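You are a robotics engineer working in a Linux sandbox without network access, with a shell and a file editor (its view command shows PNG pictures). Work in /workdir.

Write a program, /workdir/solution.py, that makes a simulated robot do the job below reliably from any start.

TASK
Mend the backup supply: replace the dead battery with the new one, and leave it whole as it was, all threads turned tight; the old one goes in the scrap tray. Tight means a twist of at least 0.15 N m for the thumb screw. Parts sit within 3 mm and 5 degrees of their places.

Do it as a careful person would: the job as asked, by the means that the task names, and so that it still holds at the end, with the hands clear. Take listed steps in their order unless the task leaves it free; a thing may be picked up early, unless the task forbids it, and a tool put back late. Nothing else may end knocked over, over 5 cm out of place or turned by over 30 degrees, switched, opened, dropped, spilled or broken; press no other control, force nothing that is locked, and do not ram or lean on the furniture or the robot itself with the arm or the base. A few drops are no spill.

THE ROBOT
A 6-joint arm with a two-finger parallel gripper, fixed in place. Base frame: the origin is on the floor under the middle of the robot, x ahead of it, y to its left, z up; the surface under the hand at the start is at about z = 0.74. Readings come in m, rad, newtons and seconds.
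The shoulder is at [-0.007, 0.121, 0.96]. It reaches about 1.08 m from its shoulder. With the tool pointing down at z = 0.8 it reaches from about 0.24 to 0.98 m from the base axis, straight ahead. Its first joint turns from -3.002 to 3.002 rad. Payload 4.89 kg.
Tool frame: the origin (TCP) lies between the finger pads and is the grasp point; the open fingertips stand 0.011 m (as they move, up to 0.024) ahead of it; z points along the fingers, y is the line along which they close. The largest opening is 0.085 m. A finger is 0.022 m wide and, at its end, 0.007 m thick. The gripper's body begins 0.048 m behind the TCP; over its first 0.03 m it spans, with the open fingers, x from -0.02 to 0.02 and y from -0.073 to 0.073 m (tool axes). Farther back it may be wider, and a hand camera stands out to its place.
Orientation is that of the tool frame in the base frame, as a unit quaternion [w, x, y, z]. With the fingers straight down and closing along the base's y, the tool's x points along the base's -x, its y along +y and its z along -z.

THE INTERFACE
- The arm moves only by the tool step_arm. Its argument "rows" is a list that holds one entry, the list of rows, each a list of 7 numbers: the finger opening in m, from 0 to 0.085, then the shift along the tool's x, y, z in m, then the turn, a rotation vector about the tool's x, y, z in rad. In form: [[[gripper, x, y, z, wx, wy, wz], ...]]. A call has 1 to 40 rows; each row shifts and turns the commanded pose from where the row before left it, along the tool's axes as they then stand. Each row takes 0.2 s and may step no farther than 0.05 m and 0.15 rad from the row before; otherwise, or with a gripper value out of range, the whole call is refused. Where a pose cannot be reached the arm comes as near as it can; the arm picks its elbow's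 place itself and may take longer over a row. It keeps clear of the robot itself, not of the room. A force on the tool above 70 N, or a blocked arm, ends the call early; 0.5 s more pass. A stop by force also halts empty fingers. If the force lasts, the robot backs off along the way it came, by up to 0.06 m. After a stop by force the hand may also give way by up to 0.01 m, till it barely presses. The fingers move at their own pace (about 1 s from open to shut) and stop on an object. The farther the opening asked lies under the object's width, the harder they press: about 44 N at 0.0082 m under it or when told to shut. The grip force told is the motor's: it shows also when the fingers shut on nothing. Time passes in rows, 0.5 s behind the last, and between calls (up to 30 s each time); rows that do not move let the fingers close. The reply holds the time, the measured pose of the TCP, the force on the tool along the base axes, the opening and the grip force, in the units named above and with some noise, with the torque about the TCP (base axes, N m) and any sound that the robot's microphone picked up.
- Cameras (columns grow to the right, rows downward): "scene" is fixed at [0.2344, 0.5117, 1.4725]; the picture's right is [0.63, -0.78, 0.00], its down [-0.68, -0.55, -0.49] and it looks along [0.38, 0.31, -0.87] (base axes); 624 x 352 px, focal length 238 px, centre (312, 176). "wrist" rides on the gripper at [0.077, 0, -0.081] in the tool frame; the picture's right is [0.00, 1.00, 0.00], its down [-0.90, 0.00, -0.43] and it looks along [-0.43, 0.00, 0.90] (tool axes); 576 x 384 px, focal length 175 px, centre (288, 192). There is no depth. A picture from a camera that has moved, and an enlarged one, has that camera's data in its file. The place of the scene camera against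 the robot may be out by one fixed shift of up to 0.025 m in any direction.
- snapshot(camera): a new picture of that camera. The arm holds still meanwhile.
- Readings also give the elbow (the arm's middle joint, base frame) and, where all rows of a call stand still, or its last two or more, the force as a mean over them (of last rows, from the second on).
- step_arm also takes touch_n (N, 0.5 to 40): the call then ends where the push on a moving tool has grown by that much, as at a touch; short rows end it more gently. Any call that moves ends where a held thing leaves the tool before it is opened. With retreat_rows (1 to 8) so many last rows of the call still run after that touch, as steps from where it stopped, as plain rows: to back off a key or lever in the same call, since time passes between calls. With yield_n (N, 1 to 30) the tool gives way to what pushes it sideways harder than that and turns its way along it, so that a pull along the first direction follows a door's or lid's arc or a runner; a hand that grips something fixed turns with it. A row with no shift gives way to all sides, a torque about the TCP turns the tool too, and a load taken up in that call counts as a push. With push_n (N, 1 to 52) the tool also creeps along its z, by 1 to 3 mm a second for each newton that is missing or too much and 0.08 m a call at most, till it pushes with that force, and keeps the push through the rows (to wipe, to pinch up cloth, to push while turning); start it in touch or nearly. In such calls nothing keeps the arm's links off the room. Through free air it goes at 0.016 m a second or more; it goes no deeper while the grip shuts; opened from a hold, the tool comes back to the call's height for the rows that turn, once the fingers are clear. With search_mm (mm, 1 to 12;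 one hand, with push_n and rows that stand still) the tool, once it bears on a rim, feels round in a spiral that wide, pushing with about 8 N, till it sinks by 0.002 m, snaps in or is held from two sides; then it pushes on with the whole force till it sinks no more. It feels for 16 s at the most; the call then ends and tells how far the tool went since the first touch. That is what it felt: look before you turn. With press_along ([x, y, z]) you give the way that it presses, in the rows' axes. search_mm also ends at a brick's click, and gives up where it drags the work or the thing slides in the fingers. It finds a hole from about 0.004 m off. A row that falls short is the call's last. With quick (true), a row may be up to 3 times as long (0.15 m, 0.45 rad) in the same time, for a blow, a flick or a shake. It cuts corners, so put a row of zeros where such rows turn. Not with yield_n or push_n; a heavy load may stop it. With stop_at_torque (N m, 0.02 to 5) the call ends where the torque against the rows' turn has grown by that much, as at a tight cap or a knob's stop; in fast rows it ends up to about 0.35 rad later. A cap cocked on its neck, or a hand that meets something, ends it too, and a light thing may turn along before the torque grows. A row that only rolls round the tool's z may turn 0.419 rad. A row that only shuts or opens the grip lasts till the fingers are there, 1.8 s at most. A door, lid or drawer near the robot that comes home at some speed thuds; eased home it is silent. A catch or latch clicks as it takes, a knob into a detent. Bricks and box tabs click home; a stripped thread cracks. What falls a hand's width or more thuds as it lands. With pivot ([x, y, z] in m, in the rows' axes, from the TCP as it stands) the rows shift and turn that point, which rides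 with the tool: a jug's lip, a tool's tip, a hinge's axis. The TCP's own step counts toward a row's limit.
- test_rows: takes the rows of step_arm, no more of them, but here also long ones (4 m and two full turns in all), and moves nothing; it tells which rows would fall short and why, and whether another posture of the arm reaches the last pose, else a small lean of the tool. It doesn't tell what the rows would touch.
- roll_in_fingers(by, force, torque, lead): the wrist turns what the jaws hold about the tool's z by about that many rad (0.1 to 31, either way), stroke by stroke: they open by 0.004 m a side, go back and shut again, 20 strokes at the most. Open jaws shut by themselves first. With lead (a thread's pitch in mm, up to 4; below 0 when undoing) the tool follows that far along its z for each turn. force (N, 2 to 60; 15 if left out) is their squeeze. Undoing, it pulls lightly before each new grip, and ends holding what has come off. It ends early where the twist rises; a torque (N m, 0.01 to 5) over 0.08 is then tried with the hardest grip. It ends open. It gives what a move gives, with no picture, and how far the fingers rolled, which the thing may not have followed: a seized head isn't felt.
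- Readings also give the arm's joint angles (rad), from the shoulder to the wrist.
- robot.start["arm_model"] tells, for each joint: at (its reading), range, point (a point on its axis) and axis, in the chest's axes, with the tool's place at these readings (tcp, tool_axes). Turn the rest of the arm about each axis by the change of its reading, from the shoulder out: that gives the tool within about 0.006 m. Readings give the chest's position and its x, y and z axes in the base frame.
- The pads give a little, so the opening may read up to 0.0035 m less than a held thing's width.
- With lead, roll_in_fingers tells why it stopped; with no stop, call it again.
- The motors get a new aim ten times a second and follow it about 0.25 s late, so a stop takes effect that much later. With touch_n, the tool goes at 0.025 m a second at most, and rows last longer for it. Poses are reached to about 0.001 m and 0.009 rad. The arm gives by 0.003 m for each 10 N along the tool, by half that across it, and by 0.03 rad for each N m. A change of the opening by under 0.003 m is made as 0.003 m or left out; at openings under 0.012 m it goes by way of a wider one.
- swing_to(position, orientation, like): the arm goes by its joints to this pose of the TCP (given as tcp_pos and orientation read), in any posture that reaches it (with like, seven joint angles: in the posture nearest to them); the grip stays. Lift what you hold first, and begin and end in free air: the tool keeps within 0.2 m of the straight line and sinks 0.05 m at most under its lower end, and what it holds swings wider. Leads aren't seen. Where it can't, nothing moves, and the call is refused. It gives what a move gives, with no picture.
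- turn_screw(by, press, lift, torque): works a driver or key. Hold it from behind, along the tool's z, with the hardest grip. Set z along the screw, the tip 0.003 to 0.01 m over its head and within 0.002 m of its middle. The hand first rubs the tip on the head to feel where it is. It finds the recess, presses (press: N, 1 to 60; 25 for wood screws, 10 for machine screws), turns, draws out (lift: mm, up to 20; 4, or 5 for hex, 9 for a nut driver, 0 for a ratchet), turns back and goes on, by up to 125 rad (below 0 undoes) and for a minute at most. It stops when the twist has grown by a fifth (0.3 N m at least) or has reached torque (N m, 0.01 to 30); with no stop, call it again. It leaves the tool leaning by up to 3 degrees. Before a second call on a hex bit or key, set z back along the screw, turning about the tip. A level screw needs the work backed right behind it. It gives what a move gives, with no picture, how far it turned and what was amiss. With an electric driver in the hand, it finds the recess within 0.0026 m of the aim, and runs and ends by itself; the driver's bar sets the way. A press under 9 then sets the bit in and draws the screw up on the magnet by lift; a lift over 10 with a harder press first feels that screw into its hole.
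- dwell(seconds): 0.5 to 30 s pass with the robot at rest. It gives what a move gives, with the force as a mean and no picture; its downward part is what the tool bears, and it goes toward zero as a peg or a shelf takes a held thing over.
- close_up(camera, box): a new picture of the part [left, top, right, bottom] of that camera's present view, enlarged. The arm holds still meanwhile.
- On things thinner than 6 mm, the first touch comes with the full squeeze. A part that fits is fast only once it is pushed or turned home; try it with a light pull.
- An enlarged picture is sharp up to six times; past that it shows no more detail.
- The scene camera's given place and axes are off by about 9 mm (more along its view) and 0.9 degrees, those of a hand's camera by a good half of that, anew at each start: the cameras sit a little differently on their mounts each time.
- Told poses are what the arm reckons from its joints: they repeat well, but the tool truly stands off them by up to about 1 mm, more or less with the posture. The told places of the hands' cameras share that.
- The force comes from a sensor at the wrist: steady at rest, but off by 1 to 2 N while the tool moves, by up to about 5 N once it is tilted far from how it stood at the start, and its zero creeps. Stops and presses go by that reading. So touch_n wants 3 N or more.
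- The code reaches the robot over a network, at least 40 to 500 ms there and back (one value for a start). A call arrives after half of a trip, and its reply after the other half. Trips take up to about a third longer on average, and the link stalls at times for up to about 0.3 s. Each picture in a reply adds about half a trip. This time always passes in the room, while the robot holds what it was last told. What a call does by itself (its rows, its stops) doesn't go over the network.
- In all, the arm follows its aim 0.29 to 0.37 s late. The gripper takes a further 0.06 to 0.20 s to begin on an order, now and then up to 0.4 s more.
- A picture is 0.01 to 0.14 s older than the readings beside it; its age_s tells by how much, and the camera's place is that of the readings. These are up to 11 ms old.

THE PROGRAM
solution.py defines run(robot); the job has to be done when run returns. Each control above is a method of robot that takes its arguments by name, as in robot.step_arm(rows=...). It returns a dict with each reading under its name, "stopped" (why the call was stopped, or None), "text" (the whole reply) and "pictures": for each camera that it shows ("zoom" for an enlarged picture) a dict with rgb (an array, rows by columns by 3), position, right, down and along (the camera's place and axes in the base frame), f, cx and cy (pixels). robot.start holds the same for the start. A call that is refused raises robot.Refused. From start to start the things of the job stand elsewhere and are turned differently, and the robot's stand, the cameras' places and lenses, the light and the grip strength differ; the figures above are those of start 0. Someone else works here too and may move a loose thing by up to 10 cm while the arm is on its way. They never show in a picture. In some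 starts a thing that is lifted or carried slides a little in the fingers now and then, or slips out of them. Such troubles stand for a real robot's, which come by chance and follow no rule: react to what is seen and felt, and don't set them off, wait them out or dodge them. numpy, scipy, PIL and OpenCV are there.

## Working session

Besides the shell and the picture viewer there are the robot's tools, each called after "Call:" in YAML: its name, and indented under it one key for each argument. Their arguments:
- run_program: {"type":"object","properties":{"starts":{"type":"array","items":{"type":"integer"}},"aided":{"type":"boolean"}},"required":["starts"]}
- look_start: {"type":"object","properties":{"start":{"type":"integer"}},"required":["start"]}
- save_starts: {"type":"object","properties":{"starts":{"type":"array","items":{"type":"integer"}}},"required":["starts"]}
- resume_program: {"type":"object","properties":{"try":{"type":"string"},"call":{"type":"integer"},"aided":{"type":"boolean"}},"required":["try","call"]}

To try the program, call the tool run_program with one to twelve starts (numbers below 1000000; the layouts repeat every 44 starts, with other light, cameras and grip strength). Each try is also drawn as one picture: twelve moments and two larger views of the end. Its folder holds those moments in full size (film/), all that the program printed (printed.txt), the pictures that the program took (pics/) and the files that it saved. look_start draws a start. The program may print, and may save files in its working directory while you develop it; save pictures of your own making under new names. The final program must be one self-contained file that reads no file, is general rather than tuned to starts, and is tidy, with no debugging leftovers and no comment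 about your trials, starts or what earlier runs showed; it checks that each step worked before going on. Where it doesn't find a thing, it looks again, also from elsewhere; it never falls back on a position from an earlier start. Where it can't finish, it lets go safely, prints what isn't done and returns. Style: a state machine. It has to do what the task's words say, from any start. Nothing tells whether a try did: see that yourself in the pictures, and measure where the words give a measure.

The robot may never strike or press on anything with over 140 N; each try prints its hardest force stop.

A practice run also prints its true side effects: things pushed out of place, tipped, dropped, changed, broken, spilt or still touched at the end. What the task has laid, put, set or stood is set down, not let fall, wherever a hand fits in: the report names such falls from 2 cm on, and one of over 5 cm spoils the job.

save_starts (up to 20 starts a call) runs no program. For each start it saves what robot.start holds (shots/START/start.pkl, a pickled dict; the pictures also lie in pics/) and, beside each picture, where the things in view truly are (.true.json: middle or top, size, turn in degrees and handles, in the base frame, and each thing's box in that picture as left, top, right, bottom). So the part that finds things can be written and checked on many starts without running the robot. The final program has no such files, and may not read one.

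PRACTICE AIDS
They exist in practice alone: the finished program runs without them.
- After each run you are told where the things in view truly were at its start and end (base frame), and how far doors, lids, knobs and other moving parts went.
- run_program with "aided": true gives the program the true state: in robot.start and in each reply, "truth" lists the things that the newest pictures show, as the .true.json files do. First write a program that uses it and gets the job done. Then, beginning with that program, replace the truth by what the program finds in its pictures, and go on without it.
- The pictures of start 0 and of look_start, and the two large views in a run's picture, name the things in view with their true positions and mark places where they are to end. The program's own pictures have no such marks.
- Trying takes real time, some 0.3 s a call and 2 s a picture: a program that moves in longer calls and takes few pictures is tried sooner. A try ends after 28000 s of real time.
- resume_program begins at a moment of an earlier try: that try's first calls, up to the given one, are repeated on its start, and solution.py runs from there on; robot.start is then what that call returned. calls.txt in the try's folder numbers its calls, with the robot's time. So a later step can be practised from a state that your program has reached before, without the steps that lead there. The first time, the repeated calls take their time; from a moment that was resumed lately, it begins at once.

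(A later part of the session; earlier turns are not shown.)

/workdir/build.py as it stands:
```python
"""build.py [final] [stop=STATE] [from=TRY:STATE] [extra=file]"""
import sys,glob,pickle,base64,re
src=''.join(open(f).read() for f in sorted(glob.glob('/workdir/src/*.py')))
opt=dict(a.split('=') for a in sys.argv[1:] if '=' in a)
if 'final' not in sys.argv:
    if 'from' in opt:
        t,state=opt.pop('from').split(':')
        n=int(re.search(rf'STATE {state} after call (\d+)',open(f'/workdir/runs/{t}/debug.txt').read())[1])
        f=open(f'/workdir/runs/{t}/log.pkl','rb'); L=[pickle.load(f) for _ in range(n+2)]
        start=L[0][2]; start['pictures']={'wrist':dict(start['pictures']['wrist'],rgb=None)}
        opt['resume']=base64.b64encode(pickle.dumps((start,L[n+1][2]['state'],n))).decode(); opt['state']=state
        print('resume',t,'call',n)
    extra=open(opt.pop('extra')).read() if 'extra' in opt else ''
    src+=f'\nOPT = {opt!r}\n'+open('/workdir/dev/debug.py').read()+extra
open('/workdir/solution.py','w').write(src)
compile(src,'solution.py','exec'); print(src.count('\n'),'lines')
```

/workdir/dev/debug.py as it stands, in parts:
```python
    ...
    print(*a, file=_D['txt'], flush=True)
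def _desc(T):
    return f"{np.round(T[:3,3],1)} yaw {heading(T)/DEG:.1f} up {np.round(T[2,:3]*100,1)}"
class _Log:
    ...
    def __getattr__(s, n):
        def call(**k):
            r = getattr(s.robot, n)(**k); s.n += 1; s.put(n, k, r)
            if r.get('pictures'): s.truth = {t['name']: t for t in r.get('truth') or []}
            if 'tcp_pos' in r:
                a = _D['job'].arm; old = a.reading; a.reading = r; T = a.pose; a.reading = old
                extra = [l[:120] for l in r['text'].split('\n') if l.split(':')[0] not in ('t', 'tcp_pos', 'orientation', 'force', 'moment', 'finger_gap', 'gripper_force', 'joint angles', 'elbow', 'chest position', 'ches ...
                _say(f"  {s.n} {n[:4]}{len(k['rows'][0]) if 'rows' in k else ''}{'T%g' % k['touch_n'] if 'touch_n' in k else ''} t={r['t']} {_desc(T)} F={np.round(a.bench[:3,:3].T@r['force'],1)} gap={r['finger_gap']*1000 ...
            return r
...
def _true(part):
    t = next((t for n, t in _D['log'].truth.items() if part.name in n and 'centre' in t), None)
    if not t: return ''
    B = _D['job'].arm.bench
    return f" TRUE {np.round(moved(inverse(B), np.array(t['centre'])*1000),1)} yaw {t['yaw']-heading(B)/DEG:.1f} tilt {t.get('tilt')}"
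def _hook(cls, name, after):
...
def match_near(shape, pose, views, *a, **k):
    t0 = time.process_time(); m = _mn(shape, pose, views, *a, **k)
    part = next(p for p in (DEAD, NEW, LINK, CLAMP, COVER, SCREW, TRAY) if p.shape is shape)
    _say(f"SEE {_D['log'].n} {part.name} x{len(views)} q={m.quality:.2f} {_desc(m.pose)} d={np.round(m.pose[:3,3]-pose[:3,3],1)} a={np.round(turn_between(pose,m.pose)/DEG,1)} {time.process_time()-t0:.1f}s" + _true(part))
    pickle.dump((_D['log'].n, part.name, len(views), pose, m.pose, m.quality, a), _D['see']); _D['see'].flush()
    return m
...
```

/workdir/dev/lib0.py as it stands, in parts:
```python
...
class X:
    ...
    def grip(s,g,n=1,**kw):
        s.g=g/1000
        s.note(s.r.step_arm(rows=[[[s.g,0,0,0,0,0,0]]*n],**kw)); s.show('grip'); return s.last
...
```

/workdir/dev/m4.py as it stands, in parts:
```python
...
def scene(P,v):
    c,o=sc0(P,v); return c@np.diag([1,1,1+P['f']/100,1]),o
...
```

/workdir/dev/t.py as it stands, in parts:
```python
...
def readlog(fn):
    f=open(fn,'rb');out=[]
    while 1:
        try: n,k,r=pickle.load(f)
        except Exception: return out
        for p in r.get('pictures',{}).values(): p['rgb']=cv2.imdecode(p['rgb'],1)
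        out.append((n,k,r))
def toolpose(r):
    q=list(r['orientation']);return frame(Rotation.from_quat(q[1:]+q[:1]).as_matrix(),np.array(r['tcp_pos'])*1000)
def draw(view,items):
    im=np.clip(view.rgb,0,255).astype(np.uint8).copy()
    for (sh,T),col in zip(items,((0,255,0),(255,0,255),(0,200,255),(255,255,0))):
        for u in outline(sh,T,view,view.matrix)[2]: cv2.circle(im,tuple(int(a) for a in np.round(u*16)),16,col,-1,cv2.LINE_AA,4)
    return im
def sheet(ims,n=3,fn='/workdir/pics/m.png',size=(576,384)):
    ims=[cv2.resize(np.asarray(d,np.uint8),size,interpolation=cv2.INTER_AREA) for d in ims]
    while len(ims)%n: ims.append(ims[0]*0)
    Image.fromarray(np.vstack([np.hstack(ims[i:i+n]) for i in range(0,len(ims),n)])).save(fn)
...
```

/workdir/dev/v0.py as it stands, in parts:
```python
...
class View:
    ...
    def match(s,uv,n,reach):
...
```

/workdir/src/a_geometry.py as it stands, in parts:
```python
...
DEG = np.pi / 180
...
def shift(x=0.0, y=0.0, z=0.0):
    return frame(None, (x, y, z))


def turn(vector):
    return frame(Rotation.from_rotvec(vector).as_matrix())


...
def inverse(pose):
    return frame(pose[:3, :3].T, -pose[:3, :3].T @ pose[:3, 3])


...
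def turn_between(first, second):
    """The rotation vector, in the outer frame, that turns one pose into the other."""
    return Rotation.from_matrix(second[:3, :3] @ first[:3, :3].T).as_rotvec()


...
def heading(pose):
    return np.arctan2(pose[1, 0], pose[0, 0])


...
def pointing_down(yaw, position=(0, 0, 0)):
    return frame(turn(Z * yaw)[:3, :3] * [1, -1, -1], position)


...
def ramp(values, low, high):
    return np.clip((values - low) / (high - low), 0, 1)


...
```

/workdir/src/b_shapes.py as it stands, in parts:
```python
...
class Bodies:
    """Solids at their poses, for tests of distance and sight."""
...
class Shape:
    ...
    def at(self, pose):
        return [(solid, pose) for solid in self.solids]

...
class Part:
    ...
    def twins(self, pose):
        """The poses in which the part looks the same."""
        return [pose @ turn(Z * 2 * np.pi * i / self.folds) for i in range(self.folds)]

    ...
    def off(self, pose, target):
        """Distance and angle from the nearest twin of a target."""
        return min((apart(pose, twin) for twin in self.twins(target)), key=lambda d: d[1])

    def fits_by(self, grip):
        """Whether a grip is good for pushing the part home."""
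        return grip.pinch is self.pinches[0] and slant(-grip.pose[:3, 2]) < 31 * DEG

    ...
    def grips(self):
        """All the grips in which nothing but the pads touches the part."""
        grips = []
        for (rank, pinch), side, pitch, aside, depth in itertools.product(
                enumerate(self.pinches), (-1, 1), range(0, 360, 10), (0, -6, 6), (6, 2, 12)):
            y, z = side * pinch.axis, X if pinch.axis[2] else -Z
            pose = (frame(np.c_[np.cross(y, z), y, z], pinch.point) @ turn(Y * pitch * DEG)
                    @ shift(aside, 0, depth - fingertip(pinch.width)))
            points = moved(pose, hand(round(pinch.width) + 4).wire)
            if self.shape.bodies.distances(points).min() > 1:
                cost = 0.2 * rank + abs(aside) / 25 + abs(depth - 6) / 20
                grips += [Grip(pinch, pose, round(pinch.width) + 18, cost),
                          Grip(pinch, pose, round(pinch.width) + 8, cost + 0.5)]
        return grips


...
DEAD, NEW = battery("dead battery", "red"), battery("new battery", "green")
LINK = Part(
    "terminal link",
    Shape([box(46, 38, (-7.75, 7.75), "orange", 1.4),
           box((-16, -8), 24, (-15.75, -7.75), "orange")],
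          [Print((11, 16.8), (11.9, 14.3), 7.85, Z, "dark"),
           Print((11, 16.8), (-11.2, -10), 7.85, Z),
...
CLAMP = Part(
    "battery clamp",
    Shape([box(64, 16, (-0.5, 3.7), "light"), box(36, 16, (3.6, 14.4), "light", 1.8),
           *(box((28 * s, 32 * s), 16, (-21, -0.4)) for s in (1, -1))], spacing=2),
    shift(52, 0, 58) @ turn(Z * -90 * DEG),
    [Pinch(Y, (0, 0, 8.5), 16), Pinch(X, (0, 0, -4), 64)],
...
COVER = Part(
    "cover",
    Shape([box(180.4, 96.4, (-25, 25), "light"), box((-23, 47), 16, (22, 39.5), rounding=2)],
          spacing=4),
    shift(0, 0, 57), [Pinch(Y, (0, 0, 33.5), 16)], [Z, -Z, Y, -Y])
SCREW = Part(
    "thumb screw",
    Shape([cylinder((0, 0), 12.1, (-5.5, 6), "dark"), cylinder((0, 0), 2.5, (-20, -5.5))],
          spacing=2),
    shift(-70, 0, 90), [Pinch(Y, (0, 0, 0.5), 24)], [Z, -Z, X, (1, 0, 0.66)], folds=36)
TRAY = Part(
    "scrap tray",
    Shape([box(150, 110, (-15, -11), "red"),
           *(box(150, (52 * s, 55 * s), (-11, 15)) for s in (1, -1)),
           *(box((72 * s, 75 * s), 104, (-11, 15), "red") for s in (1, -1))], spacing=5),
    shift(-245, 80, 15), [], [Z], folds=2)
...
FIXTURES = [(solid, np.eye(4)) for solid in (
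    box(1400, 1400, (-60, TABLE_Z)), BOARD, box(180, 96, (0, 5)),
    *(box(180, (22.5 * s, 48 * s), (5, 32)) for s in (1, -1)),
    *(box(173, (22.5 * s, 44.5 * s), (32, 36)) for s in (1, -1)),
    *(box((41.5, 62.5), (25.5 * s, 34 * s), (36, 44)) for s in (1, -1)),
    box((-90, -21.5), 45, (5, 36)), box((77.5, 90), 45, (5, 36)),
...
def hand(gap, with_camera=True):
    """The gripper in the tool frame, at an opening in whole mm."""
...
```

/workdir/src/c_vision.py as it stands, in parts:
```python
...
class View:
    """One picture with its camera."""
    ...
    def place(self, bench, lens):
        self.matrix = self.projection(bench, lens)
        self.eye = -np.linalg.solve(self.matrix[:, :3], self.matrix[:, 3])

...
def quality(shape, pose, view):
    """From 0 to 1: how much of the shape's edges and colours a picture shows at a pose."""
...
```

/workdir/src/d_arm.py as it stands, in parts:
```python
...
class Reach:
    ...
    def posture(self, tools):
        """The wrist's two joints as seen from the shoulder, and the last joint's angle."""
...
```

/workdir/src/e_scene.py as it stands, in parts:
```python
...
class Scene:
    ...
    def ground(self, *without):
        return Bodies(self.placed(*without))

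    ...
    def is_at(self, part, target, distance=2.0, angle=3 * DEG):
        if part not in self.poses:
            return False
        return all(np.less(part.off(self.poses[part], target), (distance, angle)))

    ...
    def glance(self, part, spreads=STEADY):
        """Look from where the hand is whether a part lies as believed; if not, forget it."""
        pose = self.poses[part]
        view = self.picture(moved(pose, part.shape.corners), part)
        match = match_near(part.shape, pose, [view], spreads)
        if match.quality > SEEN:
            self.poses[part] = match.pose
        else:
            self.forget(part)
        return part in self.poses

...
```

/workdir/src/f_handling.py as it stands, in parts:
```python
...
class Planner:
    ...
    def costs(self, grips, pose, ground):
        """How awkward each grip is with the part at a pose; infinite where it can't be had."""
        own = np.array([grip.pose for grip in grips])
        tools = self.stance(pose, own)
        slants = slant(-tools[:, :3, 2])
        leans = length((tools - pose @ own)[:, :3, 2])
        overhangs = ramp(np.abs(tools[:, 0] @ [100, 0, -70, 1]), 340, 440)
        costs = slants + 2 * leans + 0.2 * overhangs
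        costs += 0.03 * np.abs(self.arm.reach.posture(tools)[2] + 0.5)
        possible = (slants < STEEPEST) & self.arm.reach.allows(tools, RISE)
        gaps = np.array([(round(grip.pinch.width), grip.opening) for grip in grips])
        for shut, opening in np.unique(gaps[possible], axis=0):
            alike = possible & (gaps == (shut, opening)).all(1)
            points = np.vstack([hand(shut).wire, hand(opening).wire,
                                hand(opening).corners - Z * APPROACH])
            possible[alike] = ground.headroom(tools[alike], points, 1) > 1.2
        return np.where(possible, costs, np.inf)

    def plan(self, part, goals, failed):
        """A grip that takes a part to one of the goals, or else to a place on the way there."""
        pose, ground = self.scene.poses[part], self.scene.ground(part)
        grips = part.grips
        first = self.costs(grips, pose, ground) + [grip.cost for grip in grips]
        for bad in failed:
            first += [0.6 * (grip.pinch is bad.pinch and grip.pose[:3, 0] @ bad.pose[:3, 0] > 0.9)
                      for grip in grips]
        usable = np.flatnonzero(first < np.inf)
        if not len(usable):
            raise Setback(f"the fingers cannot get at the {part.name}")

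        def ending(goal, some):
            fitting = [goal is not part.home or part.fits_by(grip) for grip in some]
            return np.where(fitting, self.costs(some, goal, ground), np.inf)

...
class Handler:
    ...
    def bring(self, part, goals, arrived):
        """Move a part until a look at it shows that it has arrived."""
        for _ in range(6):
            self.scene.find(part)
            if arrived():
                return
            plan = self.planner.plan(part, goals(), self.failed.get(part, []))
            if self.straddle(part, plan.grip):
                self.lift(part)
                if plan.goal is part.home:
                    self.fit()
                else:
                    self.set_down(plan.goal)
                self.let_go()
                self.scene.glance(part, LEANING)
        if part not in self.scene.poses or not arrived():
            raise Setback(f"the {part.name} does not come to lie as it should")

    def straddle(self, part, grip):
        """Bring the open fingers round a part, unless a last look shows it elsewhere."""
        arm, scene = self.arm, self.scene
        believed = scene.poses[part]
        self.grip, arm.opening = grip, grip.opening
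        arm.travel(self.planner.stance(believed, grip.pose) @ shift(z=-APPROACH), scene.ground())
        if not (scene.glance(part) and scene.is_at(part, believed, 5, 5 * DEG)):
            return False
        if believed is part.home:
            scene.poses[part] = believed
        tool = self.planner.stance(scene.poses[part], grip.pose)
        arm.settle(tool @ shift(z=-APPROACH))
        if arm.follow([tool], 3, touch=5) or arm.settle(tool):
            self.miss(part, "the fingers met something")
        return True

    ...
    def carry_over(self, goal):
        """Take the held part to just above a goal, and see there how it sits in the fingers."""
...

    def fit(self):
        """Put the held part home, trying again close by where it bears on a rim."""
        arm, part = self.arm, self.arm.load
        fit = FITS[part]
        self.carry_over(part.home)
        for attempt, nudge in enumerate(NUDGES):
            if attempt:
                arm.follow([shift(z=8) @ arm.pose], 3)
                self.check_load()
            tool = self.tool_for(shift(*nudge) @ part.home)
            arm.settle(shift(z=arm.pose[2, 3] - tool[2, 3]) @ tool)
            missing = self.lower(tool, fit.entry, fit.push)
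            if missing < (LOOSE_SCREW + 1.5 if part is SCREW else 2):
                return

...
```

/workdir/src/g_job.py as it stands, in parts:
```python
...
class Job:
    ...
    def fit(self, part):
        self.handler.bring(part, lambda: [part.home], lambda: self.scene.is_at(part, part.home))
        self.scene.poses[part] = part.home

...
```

```bash
cd /workdir && python - <<'E'
s=open('src/f_handling.py').read()
s=s.replace("costs += 0.03 * np.abs(self.arm.reach.posture(tools)[2] + 0.5)","costs += 0.1 * ramp(np.abs(self.arm.reach.posture(tools)[2]), 2.4, 2.9)")
s=s.replace('''        pose, ground = self.scene.poses[part], self.scene.ground(part)
        grips = part.grips
        first = self.costs(grips, pose, ground) + [grip.cost for grip in grips]
''','''        grips, ground = part.grips, self.scene.ground(part)
        first = self.costs(grips, self.scene.poses[part], ground) + [grip.cost for grip in grips]
''')
s=s.replace('''            fitting = [goal is not part.home or part.fits_by(grip) for grip in some]
''','''            fitting = [part.fits_by(grip) for grip in some] if part.is_home(goal) else True
''')
s=s.replace("if plan.goal is part.home:\n                    self.fit()","if part.is_home(plan.goal):\n                    self.fit(plan.goal)")
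s=s.replace("if believed is part.home:","if part.is_home(believed):")
s=s.replace("def fit(self):","def fit(self, home):").replace("self.carry_over(part.home)","self.carry_over(home)").replace("shift(*nudge) @ part.home","shift(*nudge) @ home")
open('src/f_handling.py','w').write(s)
s=open('src/b_shapes.py').read()
s=s.replace('''    def fits_by(''','''    def is_home(self, pose):
        return max(self.off(pose, self.home)) < 1e-3

    def fits_by(''')
s=s.replace("cost = 0.2 * rank + abs(aside) / 25 + abs(depth - 6) / 20","cost = (0.2 * rank + 0.03 * side + 0.05 * (pitch > 0)\n                        + abs(aside) / 25 + abs(depth - 6) / 20)")
open('src/b_shapes.py','w').write(s)
s=open('src/g_job.py').read()
s=s.replace("self.handler.bring(part, lambda: [part.home], lambda: self.scene.is_at(part, part.home))","self.handler.bring(part, lambda: part.twins(part.home),\n                           lambda: self.scene.is_at(part, part.home))")
open('src/g_job.py','w').write(s)
s=open('src/e_scene.py').read()
s=s.replace('''                    self.poses[part] = match.pose
                    return
''','''                    self.poses[part] = min(part.twins(match.pose), key=lambda p: abs(p[2, 1]))
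                    return
''')
open('src/e_scene.py','w').write(s)
E
python build.py
```

```text
1564 lines
```

Call:
run_program:
  starts: [0,15]
  aided: true

```text
start 0: the program ran to its end; ended at 470 s after 127 calls; force stops 0; side effects: none; picture: runs/014_start0/film.png
truly, at the start (base frame, m): new battery middle [0.597, 0.45, 0.781], turned -159.0 degrees; supply cover middle [0.424, 0.601, 0.816], turned -45.0 degrees; thumb screw middle [0.375, 0.651, 0.835], turned -45.0 degrees; ups scrap top [0.308, 0.831, 0.756], turned -45.0 degrees; backup supply unit middle [0.424, 0.601, 0.791], turned -45.0 degrees; grey job board middle [0.431, 0.608, 0.746], turned -45.0 degrees
truly, at the end (base frame, m): supply cover middle [0.212, 0.7, 0.784], turned 135.0 degrees; terminal link middle [0.321, 0.557, 0.761], turned -45.0 degrees; battery clamp middle [0.399, 0.477, 0.769], turned -45.0 degrees; thumb screw middle [0.26, 0.65, 0.803], turned -106.0 degrees; dead battery middle [0.444, 0.581, 0.786], turned -45.0 degrees; ups scrap top [0.308, 0.831, 0.756], turned -45.0 degrees; backup supply unit middle [0.424, 0.601, 0.791], turned -45.0 degrees; grey job board middle [0.431, 0.608, 0.746], turned -45.0 degrees; scrap tray middle [0.308, 0.831, 0.767], turned -45.0 degrees; backup supply leaflet middle [0.639, 0.794, 0.873], turned -45.0 degrees
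Setback while trying to take the cover off: the cover did not come along.
Setback while trying to put the dead battery in the scrap tray: no grip turns the dead battery the right way up.
Setback while trying to put the dead battery in the scrap tray: no grip turns the dead battery the right way up.
Setback while trying to put the dead battery in the scrap tray: no grip turns the dead battery the right way up.
Setback while trying to put the dead battery in the scrap tray: no grip turns the dead battery the right way up.
Setback while trying to put the dead battery in the scrap tray: no grip turns the dead battery the right way up.
Setback while trying to put the dead battery in the scrap tray: no grip turns the dead battery the right way up.
Not done: put the dead battery in the scrap tray; put the new battery in; push the terminal link home; push the clamp home; put the cover on; tighten the thumb screw.

start 15: the program ran to its end; ended at 385 s after 98 calls; force stops 0; side effects: none; picture: runs/014_start15/film.png
truly, at the start (base frame, m): new battery middle [0.926, 0.441, 0.781], turned -38.0 degrees; supply cover middle [0.601, 0.566, 0.816], turned -45.0 degrees; thumb screw middle [0.552, 0.615, 0.835], turned -45.0 degrees; ups scrap top [0.484, 0.795, 0.756], turned -45.0 degrees; backup supply unit middle [0.601, 0.566, 0.791], turned -45.0 degrees; grey job board middle [0.608, 0.573, 0.746], turned -45.0 degrees
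truly, at the end (base frame, m): new battery middle [0.926, 0.441, 0.781], turned -37.0 degrees; supply cover middle [0.39, 0.665, 0.784], turned -45.0 degrees; terminal link middle [0.498, 0.521, 0.761], turned -45.0 degrees; battery clamp middle [0.577, 0.441, 0.769], turned -45.0 degrees; thumb screw middle [0.341, 0.715, 0.803], turned 44.0 degrees; dead battery middle [0.621, 0.546, 0.786], turned -45.0 degrees; ups scrap top [0.484, 0.796, 0.756], turned -45.0 degrees; backup supply unit middle [0.601, 0.566, 0.791], turned -45.0 degrees; grey job board middle [0.608, 0.573, 0.746], turned -45.0 degrees; scrap tray middle [0.484, 0.796, 0.767], turned -45.0 degrees; backup supply leaflet middle [0.792, 0.788, 0.873], turned -47.0 degrees
Setback while trying to put the dead battery in the scrap tray: no grip turns the dead battery the right way up.
Setback while trying to put the dead battery in the scrap tray: no grip turns the dead battery the right way up.
Setback while trying to put the dead battery in the scrap tray: no grip turns the dead battery the right way up.
Setback while trying to put the dead battery in the scrap tray: no grip turns the dead battery the right way up.
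Setback while trying to put the dead battery in the scrap tray: no grip turns the dead battery the right way up.
Setback while trying to put the dead battery in the scrap tray: no grip turns the dead battery the right way up.
Not done: put the dead battery in the scrap tray; put the new battery in; push the terminal link home; push the clamp home; put the cover on; tighten the thumb screw.
```

```bash
cd /workdir; sed -i 's/^def _desc(T):/def _v(a): return "(" + " ".join("%g" % (round(x, 1) + 0) for x in a) + ")"\ndef _desc(T):/; s/return f"{np.round(T\[:3,3\],1)} yaw {heading(T)\/DEG:.1f} up {np.round(T\[2,:3\]\*100,1)}"/return f"{_v(T[:3,3])} y{heading(T)\/DEG:.1f} u{_v(T[2,:2 if abs(T[2,2])>.9 and T[2,2]>0 or T[2,2]<-.999 else 3]*100)}"/' dev/debug.py; sed -i "s/F={np.round(a.bench\[:3,:3\].T@r\['force'\],1)}/F{_v(a.bench[:3,:3].T@r['force'])}/; s/d={np.round(m.pose\[:3,3\]-pose\[:3,3\],1)} a={np.round(turn_between(pose,m.pose)\/DEG,1)}/d{_v(m.pose[:3,3]-pose[:3,3])} a{_v(turn_between(pose,m.pose)\/DEG)}/; s/TRUE {np.round(moved(inverse(B), np.array(t\['centre'\])\*1000),1)}/TRUE {_v(moved(inverse(B), np.array(t['centre'])*1000))}/" dev/debug.py; sed -e 's/  */ /g; s/up \[[^]]*-100. *\]//' runs/014_start0/debug.txt | cut -c1-230 | sed -n '8,75p'; grep -v '^  ' runs/014_start15/debug.txt | sed 's/  */ /g' | cut -c1-200 | head -32
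```

```text
 10 step2 t=21.8 [ 0.3 8.8 171.6] yaw -90.0 up [-42.3 0.4 -90.6] F=[ 0.7 0.8 -0.2] gap=85.1/0.0
 12 step17 t=26.7 [-43.3 0.4 169.8] yaw 0.2  F=[-0.1 0.6 -0.4] gap=85.1/0.1
 14 step17 t=31.7 [-199.5 37.6 199.6] yaw -90.1  F=[ 0.1 -0.3 -0.4] gap=85.1/0.1
 16 step17 t=36.6 [250.8 37.4 200.6] yaw -89.9  F=[-0.4 0. -0.3] gap=85.1/0.1
 17 step2 t=38.0 [250.7 37.5 199.5] yaw -89.9  F=[-0.1 -0.1 0.1] gap=85.1/0.0
CAL lens [-2.63 -2.48 4.11] [ 0.09 -0.19 0.14] -0.0048 bench [423.5 601.7 751.5] yaw -45.0 up [ 0. 0. 100.] -45.01
 19 step19 t=43.9 [-283.5 94.9 203.8] yaw -90.1 up [ -6. 3.1 -99.8] F=[0. 0. 0.1] gap=85.1/0.1
 20 step2 t=45.3 [-283.4 95. 205. ] yaw -90.1 up [ -6. 3.1 -99.8] F=[0.1 0.4 0. ] gap=85.1/0.1
 22 step8 t=48.5 [-199.2 104.8 203. ] yaw -90.0  F=[ 0.1 0.2 -0.3] gap=85.1/0.1
 24 step8 t=53.0 [-280.3 108.3 142.4] yaw -90.1 up [ -6.2 3. -99.8] F=[0.2 0.2 0. ] gap=85.1/0.1
 26 step7 t=56.0 [-203.5 115.4 139.3] yaw -90.1  F=[-0.1 -0.3 0. ] gap=85.1/0.1
 27 step2 t=57.4 [-204.7 115.3 138.9] yaw -90.0  F=[-0.2 -0.2 0. ] gap=85.1/0.0
SEE 28 scrap tray x2 q=0.53 [-244.8 79.7 16.5] yaw -179.9 up [ 0.3 1.5 100. ] d=[0.2 0.1 2.3] a=[-1.4 -2.6 -0.1] 1.4s TRUE [-243.8 80.4 15.5] yaw 0.0 tilt 0
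 29 step7 t=75.8 [-281.7 110.7 141.1] yaw -90.1 up [ -6.4 3. -99.7] F=[-0.4 0.1 -0.9] gap=85.1/0.2
 31 step7 t=78.7 [-205.2 118.2 137.8] yaw -90.0  F=[-0.8 0.4 0.4] gap=85.1/0.0
SEE 32 scrap tray x2 q=0.72 [-245.1 80.3 13.8] yaw -179.4 up [ 2.4 2.1 -99.9] d=[ 1.3 -2. 0.9] a=[7.2 3.3 2.3] 1.1s TRUE [-243.8 80.4 15.5] yaw 0.0 tilt 0
 33 step16 t=84.5 [200. 105.7 202.2] yaw -90.0  F=[-0.3 -0.1 -0.1] gap=85.1/0.1
 34 step2 t=85.9 [201. 105.6 202.3] yaw -90.0  F=[-0.3 -0.1 -0.2] gap=85.1/0.0
 36 step8 t=89.0 [290.7 105.8 203.5] yaw -90.0  F=[-0.4 -0.2 -0.2] gap=85.1/0.1
 37 step2 t=90.5 [290.5 104.8 202.7] yaw -90.0  F=[-0.3 -0. -0.8] gap=85.1/0.0
 39 step9 t=94.8 [190.1 54.6 135.4] yaw -90.0  F=[0.4 0.1 0.3] gap=85.1/0.0
 41 step8 t=98.0 [270.6 55.4 135.4] yaw -90.0  F=[-0.7 -0.1 0. ] gap=85.1/0.0
 42 step2 t=99.5 [270.2 54.3 135.5] yaw -90.0  F=[-0.6 -0. 0.1] gap=85.1/0.0
SEE 43 new battery x2 q=0.75 [229.2 15. 27.2] yaw -114.3 up [ -0.2 1.2 100. ] d=[-0.2 -0.1 -0.9] a=[-0.8 0.5 0.4] 1.2s TRUE [229.9 15.4 29.5] yaw -114.0 tilt 0
STATE LOOSEN_SCREW after call 43
 44 step14 t=105.8 [-70.5 0.3 140.7] yaw -90.0  F=[-0.2 0.5 -0.2] gap=42.2/0.0
SEE 45 thumb screw x1 q=0.99 [-69.6 0.5 90.7] yaw -2.9 up [ 1.7 0.4 100. ] d=[0.4 0.5 0.7] a=[ 0.2 -1. -2.9] 0.9s TRUE [-69.2 0.5 83.5] yaw 0.0 tilt 0
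 46 step12T5 t=110.8 [-70.2 0.5 108.5] yaw -90.0  F=[-0.3 -0.4 0.6] gap=42.2/0.1
 47 roll t=178.6 [-69.2 -0.4 111.8] yaw 69.7  F=[-0.5 -0.2 -0.9] gap=35.3/0.1 fingers rolled: -15.359 strokes: 6
 48 step21 t=183.8 [-68.9 -0.3 111.8] yaw -90.1  F=[-0.1 -0.3 -0.4] gap=42.2/0.0
 49 step2 t=185.2 [-69.9 -0.5 111.6] yaw -90.1  F=[-0.4 -0.3 -0.8] gap=42.2/0.1
 50 roll t=254.7 [-69.4 -0.8 114.1] yaw 69.6  F=[ 0.6 -0.1 -0.4] gap=35.6/0.1 fingers rolled: -15.359 strokes: 6
 51 step21 t=259.9 [-69.7 -0.7 114. ] yaw -90.2  F=[-0.1 -0.2 -0.5] gap=42.2/0.0
 52 roll t=297.5 [-69. -0.2 120.6] yaw 69.6  F=[-0.2 0.2 -0.4] gap=24.1/43.2 fingers rolled: -9.076 strokes: 4 stopped: it has come off its thread and is still held
 53 step14T3 t=301.8 [-69.1 0.2 108.8] yaw 69.6  F=[0.1 0.4 0.1] gap=42.2/0.0
 54 step3 t=303.4 [-69.1 0.2 108.9] yaw 69.6  F=[0.1 0.1 0.4] gap=42.2/0.2
 55 step4 t=305.2 [-69. 0.3 141. ] yaw 69.6  F=[ 0.1 0.2 -0.8] gap=42.2/0.1
STATE REMOVE_COVER after call 55
PLAN cover grip [ 0. 0. 51.8] yaw 0.0  open 34 goal [-220. -80. 25.] yaw 0.0 up [ 0. -0. 100.] 0.1s
 56 step14 t=309.4 [ 0.4 -0.6 140.7] yaw 0.1  F=[-0.1 0.1 -0.7] gap=34.3/0.0
SEE 57 cover x1 q=0.87 [-0.2 0. 57.2] yaw 0.1 up [ -0.3 -0.6 100. ] d=[-0.2 0. 0.2] a=[-0.3 0.2 0.1] 0.5s TRUE [ 0.8 -0.2 65.5] yaw 0.0 tilt 0
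 58 step12T5 t=313.9 [ 0.5 1.6 109.3] yaw 0.1  F=[-0.3 -0.1 0.2] gap=34.3/0.0
 59 step2 t=315.3 [ -0.9 -0.8 108.2] yaw 0.1  F=[ 0.1 0.1 -0.1] gap=34.3/0.0
 60 step2 t=316.7 [ 0.3 0.2 109.2] yaw -0.4  F=[0.6 0.1 0.2] gap=34.3/0.1
 61 step3 t=318.9 [ 0.3 0.2 109.1] yaw -0.4  F=[-0.1 0.1 0. ] gap=15.8/43.9
 62 step8T10 t=321.0 [ 0.3 0.3 113.5] yaw -0.3  F=[-0.2 0.6 -1.9] gap=15.8/43.3 stopped in row 6: the force on the tool changed by as much as was asked; the commanded pose now lies on the row's line, 
SETBACK the cover did not come along
 63 dwel t=322.9 [ 0.1 0.3 113.3] yaw -0.3  F=[-0.4 0.5 -2. ] gap=15.8/43.8
 64 step25T6 t=324.9 [ -0. 0.1 108.9] yaw -0.2  F=[-0.4 -0. 0.2] gap=15.8/43.7 stopped in row 6: the force on the tool changed by as much as was asked; the commanded pose now lies on the row's line, 
 65 step3 t=326.9 [ -0. 0.1 108.9] yaw -0.2  F=[0.1 0.1 0.4] gap=34.3/0.0
 66 step4 t=328.8 [ 0.9 0.1 141.1] yaw -0.2  F=[ 0.1 -0.1 -0.8] gap=34.3/0.1
STATE REMOVE_COVER after call 66
 67 step17 t=334.0 [-44.1 25.6 202.1] yaw -90.0  F=[-0.1 -0.4 -0.1] gap=85.1/0.1
 68 step2 t=335.4 [-45.3 25.6 203.2] yaw -90.0  F=[-0.4 -0.4 -0.5] gap=85.1/0.0
 69 step2 t=336.8 [-45.4 25.7 202.9] yaw -90.0  F=[-0.4 -0.4 -0.4] gap=85.1/0.0
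 71 step8 t=340.0 [ 46.2 25.7 201.9] yaw -90.4  F=[ 0.1 -0.1 -0.1] gap=85.1/0.1
 72 step2 t=341.4 [ 45.2 25.5 203.2] yaw -89.9  F=[-0.8 -0.4 -0.4] gap=85.1/0.0
 74 step7 t=345.6 [-12. 34.5 190.6] yaw -89.9  F=[0.4 0.3 0.2] gap=85.1/0.0
 76 step8 t=348.8 [ 67.9 34.4 190. ] yaw -89.9  F=[-0.3 0.3 -0.5] gap=85.1/0.0
SEE 77 cover x2 q=0.56 [24.5 0.8 56.2] yaw 179.9 up [ 0.1 -1.6 100. ] d=[-2.5 0.9 -3.7] a=[-0.5 2.7 0.8] 1.0s TRUE [ 0.1 0.5 65.5] yaw 0.0 tilt 0
PLAN cover grip [ 0. 0. 51.8] yaw 0.0  open 34 goal [-220. -80. 25.] yaw 0.0 up [ 0. -0. 100.] 0.0s
 78 step17 t=355.6 [ 24.5 -0.4 139.8] yaw 179.6  F=[-0.1 0.4 -0.3] gap=33.7/0.0
SEE 79 cover x1 q=0.62 [24.3 0.4 56.9] yaw 180.0 up [ 0.1 -0.3 100. ] d=[-0.2 -0.5 0.7] a=[-0.7 -0. 0. ] 0.6s TRUE [ 0.1 0.5 65.5] yaw 0.0 tilt 0
 80 step2 t=358.1 [ 23.6 0.1 140.6] yaw -179.9  F=[-0.6 0.3 -0.5] gap=33.7/0.0
 81 step12T5 t=361.5 [ 24.8 0.8 109.1] yaw -179.9  F=[ 0.1 -0.1 0.8] gap=33.7/0.1
 82 step2 t=362.9 [ 24.7 -0.2 108.3] yaw -179.9  F=[-0.1 -0.1 0.6] gap=33.7/0.0
 83 step3 t=365.1 [ 24.7 -0.2 108.3] yaw 179.6  F=[0.1 0.1 0.8] gap=15.8/44.1
 84 step9T10 t=367.9 [ 25. -0.2 122. ] yaw 179.6  F=[-0.1 0.1 -2.1] gap=15.8/43.6
STATE SURVEY after call 0
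CAL lens [-1.24 0.88 -5.58] [-0.01 0.15 -0.41] -0.0040 bench [600.3 565.5 752.4] yaw -45.0 up [ 0. 0. 100.] -45.05
SEE 27 scrap tray x2 q=0.47 [-244.8 79.7 15.9] yaw -180.0 up [ 0.1 0.1 100. ] d=[0.1 0.2 0.3] a=[-0.1 -0.2 -0. ] 1.3s TRUE [-244.6 79.9 14.6] yaw 0.0 tilt 0
SEE 31 scrap tray x2 q=0.66 [-245.1 80.4 14.3] yaw 0.3 up [ -2.8 0.9 -100. ] d=[ 0.7 -0.5 -2.1] a=[ 2.4 -4.9 -0.6] 1.0s TRUE [-244.6 79.9 14.6] yaw 0.0 tilt 0
SEE 40 new battery x2 q=0.72 [317.9 141.1 26.6] yaw 7.5 up [ 0. -0.7 100. ] d=[-0.6 -0.6 0.8] a=[-0.5 0.3 0.1] 1.3s TRUE [318.2 142.6 28.6] yaw 7.0 tilt 0
STATE LOOSEN_SCREW after call 40
SEE 43 thumb screw x1 q=0.98 [-69.9 0.5 91. ] yaw -4.4 up [ 0.9 -0.3 100. ] d=[0.1 0.5 1. ] a=[-0.2 -0.5 -4.4] 0.6s TRUE [-69.1 0.8 82.6] yaw 0.0 tilt 0
STATE REMOVE_COVER after call 52
PLAN cover grip [ 0. 0. 51.8] yaw 0.0 up [ 0. 0. -100.] open 34 goal [-220. -80. 25.] yaw 0.0 up [ 0. -0. 100.] 0.2s
SEE 54 cover x1 q=0.88 [-0.4 -0.2 56.9] yaw 0.0 up [ -0.3 -0.4 100. ] d=[-0.4 -0.2 -0.1] a=[-0.3 0.2 0. ] 0.6s TRUE [ 0.2 0.9 64.6] yaw 0.0 tilt 0
SEE 59 cover x1 q=0.88 [-0.2 -1.2 70.7] yaw -0.2 up [ -0.4 0.6 100. ] d=[-0.4 -0.5 0.3] a=[-0. 0.3 0.1] 0.5s TRUE [ 0.2 -0.6 77.6] yaw 0.0 tilt 0
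SEE 62 cover x1 q=0.87 [-220.2 -80.2 39.8] yaw 0.3 up [ 0. -0.2 100. ] d=[-0.2 -0.3 -0.3] a=[-0. -0.2 0.2] 0.5s TRUE [-219.7 -79.2 46.6] yaw 0.0 tilt 0
SEE 67 cover x1 q=0.77 [-219.9 -79.5 24.7] yaw -0.2 up [ 0. 0.5 100. ] d=[ 0.1 0.1 -0.3] a=[ 0.1 -0.1 0. ] 0.4s TRUE [-219. -78.5 31.6] yaw 0.0 tilt 0
STATE REMOVE_CLAMP after call 67
PLAN battery clamp grip [ 0. 0. 26.8] yaw 0.0 up [ 0. 0. -100.] open 34 goal [ 70. -105. 21.] yaw -90.0 up [ 0. -0. 100.] 0.3s
SEE 70 battery clamp x1 q=0.96 [51.8 -0.4 58.7] yaw -89.9 up [ 0.4 0.1 100. ] d=[-0.2 -0.4 0.7] a=[-0.3 -0. 0.1] 0.7s TRUE [52.5 0.9 54.6] yaw 0.0 tilt 0
SEE 74 battery clamp x1 q=0.80 [51.1 0.2 72.6] yaw -90.2 up [ -0.5 -0.3 100. ] d=[-1. 0.1 0.8] a=[ 0.4 -0. 0.2] 0.6s TRUE [51.8 0.2 67.6] yaw 0.0 tilt 0
SEE 76 battery clamp x1 q=0.75 [ 70.4 -105.6 36.2] yaw -90.0 up [ 0.1 0. 100. ] d=[ 0.1 -0.1 0.7] a=[-0.4 -0. 0.2] 0.7s TRUE [ 71. -105.1 31.6] yaw 0.0 tilt 0
SEE 84 battery clamp x1 q=0.91 [ 70.5 -105.5 22.7] yaw -90.2 up [ 0.6 0. 100. ] d=[ 0.1 -0.3 0.6] a=[-0.3 -0. -0.2] 0.6s TRUE [ 71.7 -104.4 16.6] yaw 0.0 tilt 0
STATE REMOVE_LINK after call 84
PLAN terminal link grip [ 0. 0. 17.8] yaw 0.0 up [ 0. 0. -100.] open 56 goal [ -40. -105. 13.3] yaw 0.0 up [-25. 0. 96.8] 0.6s
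SEE 86 terminal link x1 q=0.97 [-23.8 -0.3 66.3] yaw 0.1 up [ -0. -0.4 100. ] d=[ 0.2 -0.3 1.5] a=[-0.2 0. 0.1] 0.6s TRUE [-23.9 0.8 60.6] yaw 0.0 tilt 0
SEE 90 terminal link x1 q=0.90 [-24. -0. 80.2] yaw 0.0 up [ -0.1 -0. 100. ] d=[ 0.2 -0.7 1.1] a=[-0. 0. 0.1] 0.7s TRUE [-23.9 0.8 74.6] yaw 0.0 tilt 0
SEE 92 terminal link x1 q=0.93 [ -40.2 -105.2 27.8] yaw 0.1 up [-24.5 0.2 96.9] d=[-0.5 -0.3 0. ] a=[ 0. -0. 0.] 0.7s TRUE [ -40.8 -103.8 21.6] yaw 0.0 tilt 14
SEE 97 terminal link x1 q=0.96 [ -40.3 -104.9 14.3] yaw 0.0 up [-25. -0.1 96.8] d=[-0.3 0.3 -0. ] a=[ 0. -0.1 -0. ] 0.6s TRUE [ -40.8 -103.8 8.6] yaw 0.0 tilt 14
STATE SCRAP_BATTERY after call 97
SETBACK no grip turns the dead battery the right way up
STATE SCRAP_BATTERY after call 97
SETBACK no grip turns the dead battery the right way up
STATE SCRAP_BATTERY after call 97
SETBACK no grip turns the dead battery the right way up
STATE SCRAP_BATTERY after call 97
```

```bash
cd /workdir && cat > /tmp/a.py <<'E'
exec(open('/workdir/dev/t.py').read())
L=readlog('runs/014_start15/log.pkl')
B=L[-1][2]['state']['bench']
aim=inverse(B)@toolpose(L[0][2])
for i,(n,k,r) in enumerate(L):
    if i==0 or 'tcp_pos' not in r: continue
    m=inverse(B)@toolpose(r)
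    if n=='step_arm':
        for row in k['rows'][0]: aim=aim@shift(*np.array(row[1:4])*1000)@turn(row[4:])
    print(i,n[:4],np.round(m[:3,3]-aim[:3,3],1),np.round(turn_between(aim,m)/DEG,2),(r['stopped'] or '')[-90:])
    if n=='roll_in_fingers': aim=pointing_down(heading(m),(*aim[:2,3],m[2,3]))
    elif r['stopped']: aim[2,3]=m[2,3]
E
python /tmp/a.py | sed 's/  */ /g' | awk 'NR%2==0 || NR>22'; sed -e 's/  */ /g; s/up \[[^]]*-100. *\]//' runs/014_start15/debug.txt | grep -E '^ (5[5-9]|6[0-6]) ' | cut -c1-200
cat >> dev/t.py <<'E'
PARTS={p.name:p for p in (DEAD,NEW,LINK,CLAMP,COVER,SCREW,TRAY)}
def logview(L,i,*without):
    n,k,r=L[i]; st=r['state']; last=next(x[2] for x in L[i::-1] if 'tcp_pos' in x[2])
    v=View(list(r['pictures'].values())[0]); v.place(st['bench'],st['lens']); v.tool=inverse(st['bench'])@toolpose(last)
    v.placed=FIXTURES+[it for nm,T in st['poses'].items() if PARTS[nm] not in without for it in PARTS[nm].shape.at(T)]
    v.screens=Bodies(v.placed+hand(round(min(85,last['finger_gap']*1000)),False).at(v.tool)); return v
def readsee(run):
    f=open(f'/workdir/runs/{run}/see.pkl','rb');out=[]
    while 1:
        try: out.append(pickle.load(f))
        except Exception: return out
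def runlog(run):
    import re
    L=readlog(f'/workdir/runs/{run}/log.pkl'); m=re.match(r'  (\d+) dwel',open(f'/workdir/runs/{run}/debug.txt').read())
    return L[:1]*(int(m[1])-1 if m else 0)+L
def label(im,t):
    im=np.ascontiguousarray(im); cv2.putText(im,t,(5,22),0,0.7,(0,0,0),4); cv2.putText(im,t,(5,22),0,0.7,(255,255,0),1); return im
E
cat > dev/show.py <<'E'
"""show.py run:call,call ... draws the fits"""
exec(open('/workdir/dev/t.py').read())
ims=[]
for a in sys.argv[1:]:
    run,ids=a.split(':'); L=runlog(run); S={s[0]:s for s in readsee(run)}
    for i in map(int,ids.split(',')):
        s=S.get(i) or (S.get(i+2) or S.get(i+3))
        if s and (s[0]==i or s[2]==2):
            p=PARTS[s[1]]; v=logview(L,i,p); ims.append(label(draw(v,[(p.shape,s[4])]),f'{run} {i} q{quality(p.shape,s[4],v):.2f}'))
        else: ims.append(label(draw(logview(L,i),[]),f'{run} {i}'))
sheet(ims,3 if len(ims)!=4 and len(ims)>2 else 2)
E
python dev/show.py 014_start0:28,25 014_start15:27,76,67,59
```

```text
2 step [-0.2 -0.1 0.2] [ 0.21 -0.09 -0.09] 
5 step [-0.3 0.4 0.2] [-0.09 -0.21 -0.02] 
8 step [-0.5 -0.2 -0.9] [-0.05 0.3 0.08] 
12 step [-0.2 -0.1 -0.5] [-0.18 0.07 -0.18] 
15 step [-0.3 0.2 -0.6] [ 0.03 -0.02 0.03] 
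19 step [-0.4 -0.3 -1.2] [-0.03 0.09 0.08] 
22 step [-0.5 -0.1 -1. ] [ 0.19 -0.2 -0.08] 
26 step [-0.7 0.5 -1.2] [ 0.07 -0.11 0.16] 
30 step [-0.9 0.7 -1.5] [-0. 0.1 -0.23] 
33 step [-1. -0. -0.6] [0.31 0.02 0.23] 
37 step [-0.4 0.2 -0.8] [-0.15 0.1 -0.16] 
39 step [-0.2 0.3 -0.6] [ 0.07 -0.24 0.11] 
41 step [-0.8 0.4 -0.2] [-0.16 0.1 -0.07] 
42 step [-0.3 0.3 -0.6] [-0.25 -0.11 -0.21] 
44 step [-1. 0.2 -1.3] [ 0.22 -0.18 -0.39] 
45 roll [0.7 0.8 1.7] [ 0.53 -0.05 150.01] 
46 step [ 0.5 1.1 -0.1] [ 0.12 0.41 -0.18] 
47 roll [1.8 1.4 2.6] [ 0.66 0.47 149.18] 
48 step [1.5 1. 0.1] [ 0.14 0.98 -0.03] 
49 roll [3.1 1.9 6.9] [ -0.67 0.09 149.86] it has come off its thread and is still held
50 step [ 2.9 2. -0. ] [ 0.19 0.43 -0. ] 
51 step [2.9 2. 0.1] [ 0.19 0.43 -0. ] 
52 step [ 3. 1.8 -0.5] [ 0.19 0.43 -0. ] 
53 step [ 3.2 2. -0.6] [0.04 0.5 0.13] 
55 step [3. 2.7 0. ] [-0.11 0.56 0.25] 
56 step [ 3. 2.2 -0.1] [0.27 0.22 0.38] 
57 step [ 3. 2.3 -0.1] [0.38 0.26 0.02] 
58 step [ 3.2 1.7 -0.7] [ 0.28 0.22 -0.09] 
60 step [3. 1.2 0.8] [0.17 0.36 0.03] 
61 step [3.2 1.5 0.9] [0.06 0.5 0.15] 
63 step [3. 1.4 0.7] [ 0.27 0.61 -0.07] 
64 step [3.1 1.7 6. ] [ 0.27 0.61 -0.07] as was asked; the commanded pose now lies on the row's line, as far along as the tool got
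65 step [3.1 1.7 0. ] [0.37 0.65 0.08] 
66 step [3.6 1.8 0. ] [0.37 0.65 0.08] 
68 step [ 2.8 2.2 -1.8] [0.19 0.23 0.26] 
69 step [ 3.1 2.3 -2.4] [0.28 0.44 0.45] 
71 step [ 3. 2.8 -2.4] [0.37 0.65 0.16] 
72 step [ 3.6 2.5 -2.3] [-0.08 0.47 0.05] 
73 step [ 3.1 2.8 -2.5] [-0.14 0.62 0.05] 
75 step [ 3.1 2.1 -2.9] [ 0.23 0.62 -0.18] 
77 step [ 2.9 3.1 -2.5] [ 0.2 0.61 -0.22] 
78 step [ 3.4 2.9 -3.2] [ 0.17 0.6 -0.26] 
79 step [ 2.7 2.4 -2.9] [0.13 0.59 0.27] 
80 step [ 3.4 2. -2.6] [0.09 0.58 0.23] 
81 step [3. 2.2 3.3] [0.09 0.58 0.23] as was asked; the commanded pose now lies on the row's line, as far along as the tool got
82 step [3. 2.3 0. ] [0.09 0.58 0.23] 
83 step [ 3.4 2. -0.4] [0.09 0.58 0.23] 
85 step [3. 2. 0.8] [0.09 0.58 0.14] 
87 step [2.6 2.7 1.1] [0.09 0.58 0.01] 
88 step [2.6 2.6 1.3] [0.09 0.58 0.01] 
89 step [2.6 2.7 1.7] [0.09 0.58 0.01] 
91 step [2.3 2.9 1.2] [0.19 0.36 0.02] 
93 step [1.8 2.8 1.3] [0.11 0.53 0.08] 
94 step [2.2 2.8 7.3] [0.11 0.53 0.08] as was asked; the commanded pose now lies on the row's line, as far along as the tool got
95 step [2.2 2.8 0. ] [0.11 0.53 0.08] 
96 step [2.8 2.8 0.4] [0.11 0.53 0.08] 
98 step [ 3.5 2.3 -0. ] [0.11 0.53 0.08] 
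 55 step12T5 t=290.6 [ 0. 0.7 109.5] yaw 0.1  F=[-0.2 -0.1 -0.2] gap=34.4/0.1
 56 step2 t=291.8 [ 0. -0.6 108.7] yaw 0.1  F=[ 0.4 0.4 -0.2] gap=34.4/0.0
 57 step3 t=293.6 [ 0. -0.4 108.7] yaw -0.2  F=[-0. 1.4 0.5] gap=16.0/33.5
 58 step9T10 t=296.1 [ 0.2 -1. 122.1] yaw -0.3  F=[ 0.1 0.2 -2.5] gap=16.0/33.6
 60 step19 t=301.6 [-219.8 -80.4 92.4] yaw 0.0  F=[ 0.3 0.4 -1.8] gap=16.0/33.9
 61 step2 t=302.8 [-219.7 -79.2 91.6] yaw 0.0  F=[-0. 0.1 -1.9] gap=16.0/33.6
 63 step4T5 t=305.1 [-219.5 -79.2 80.5] yaw -0.5  F=[-0.1 -0. -2.3] gap=16.0/33.7
 64 step11T7 t=307.6 [-219.3 -79. 76.7] yaw -0.5  F=[0.4 0.4 0.5] gap=16.0/33.7 stopped in row 9: the force on the tool changed by as much as was asked; the commanded pose now lies on the row's line, 
 65 step3 t=309.4 [-219.3 -79. 76.7] yaw -0.3  F=[0.3 0.4 0.2] gap=34.4/0.0
 66 step4 t=311.0 [-219.3 -78.9 108.7] yaw -0.3  F=[ 0.2 0.5 -1.4] gap=34.4/0.0
```

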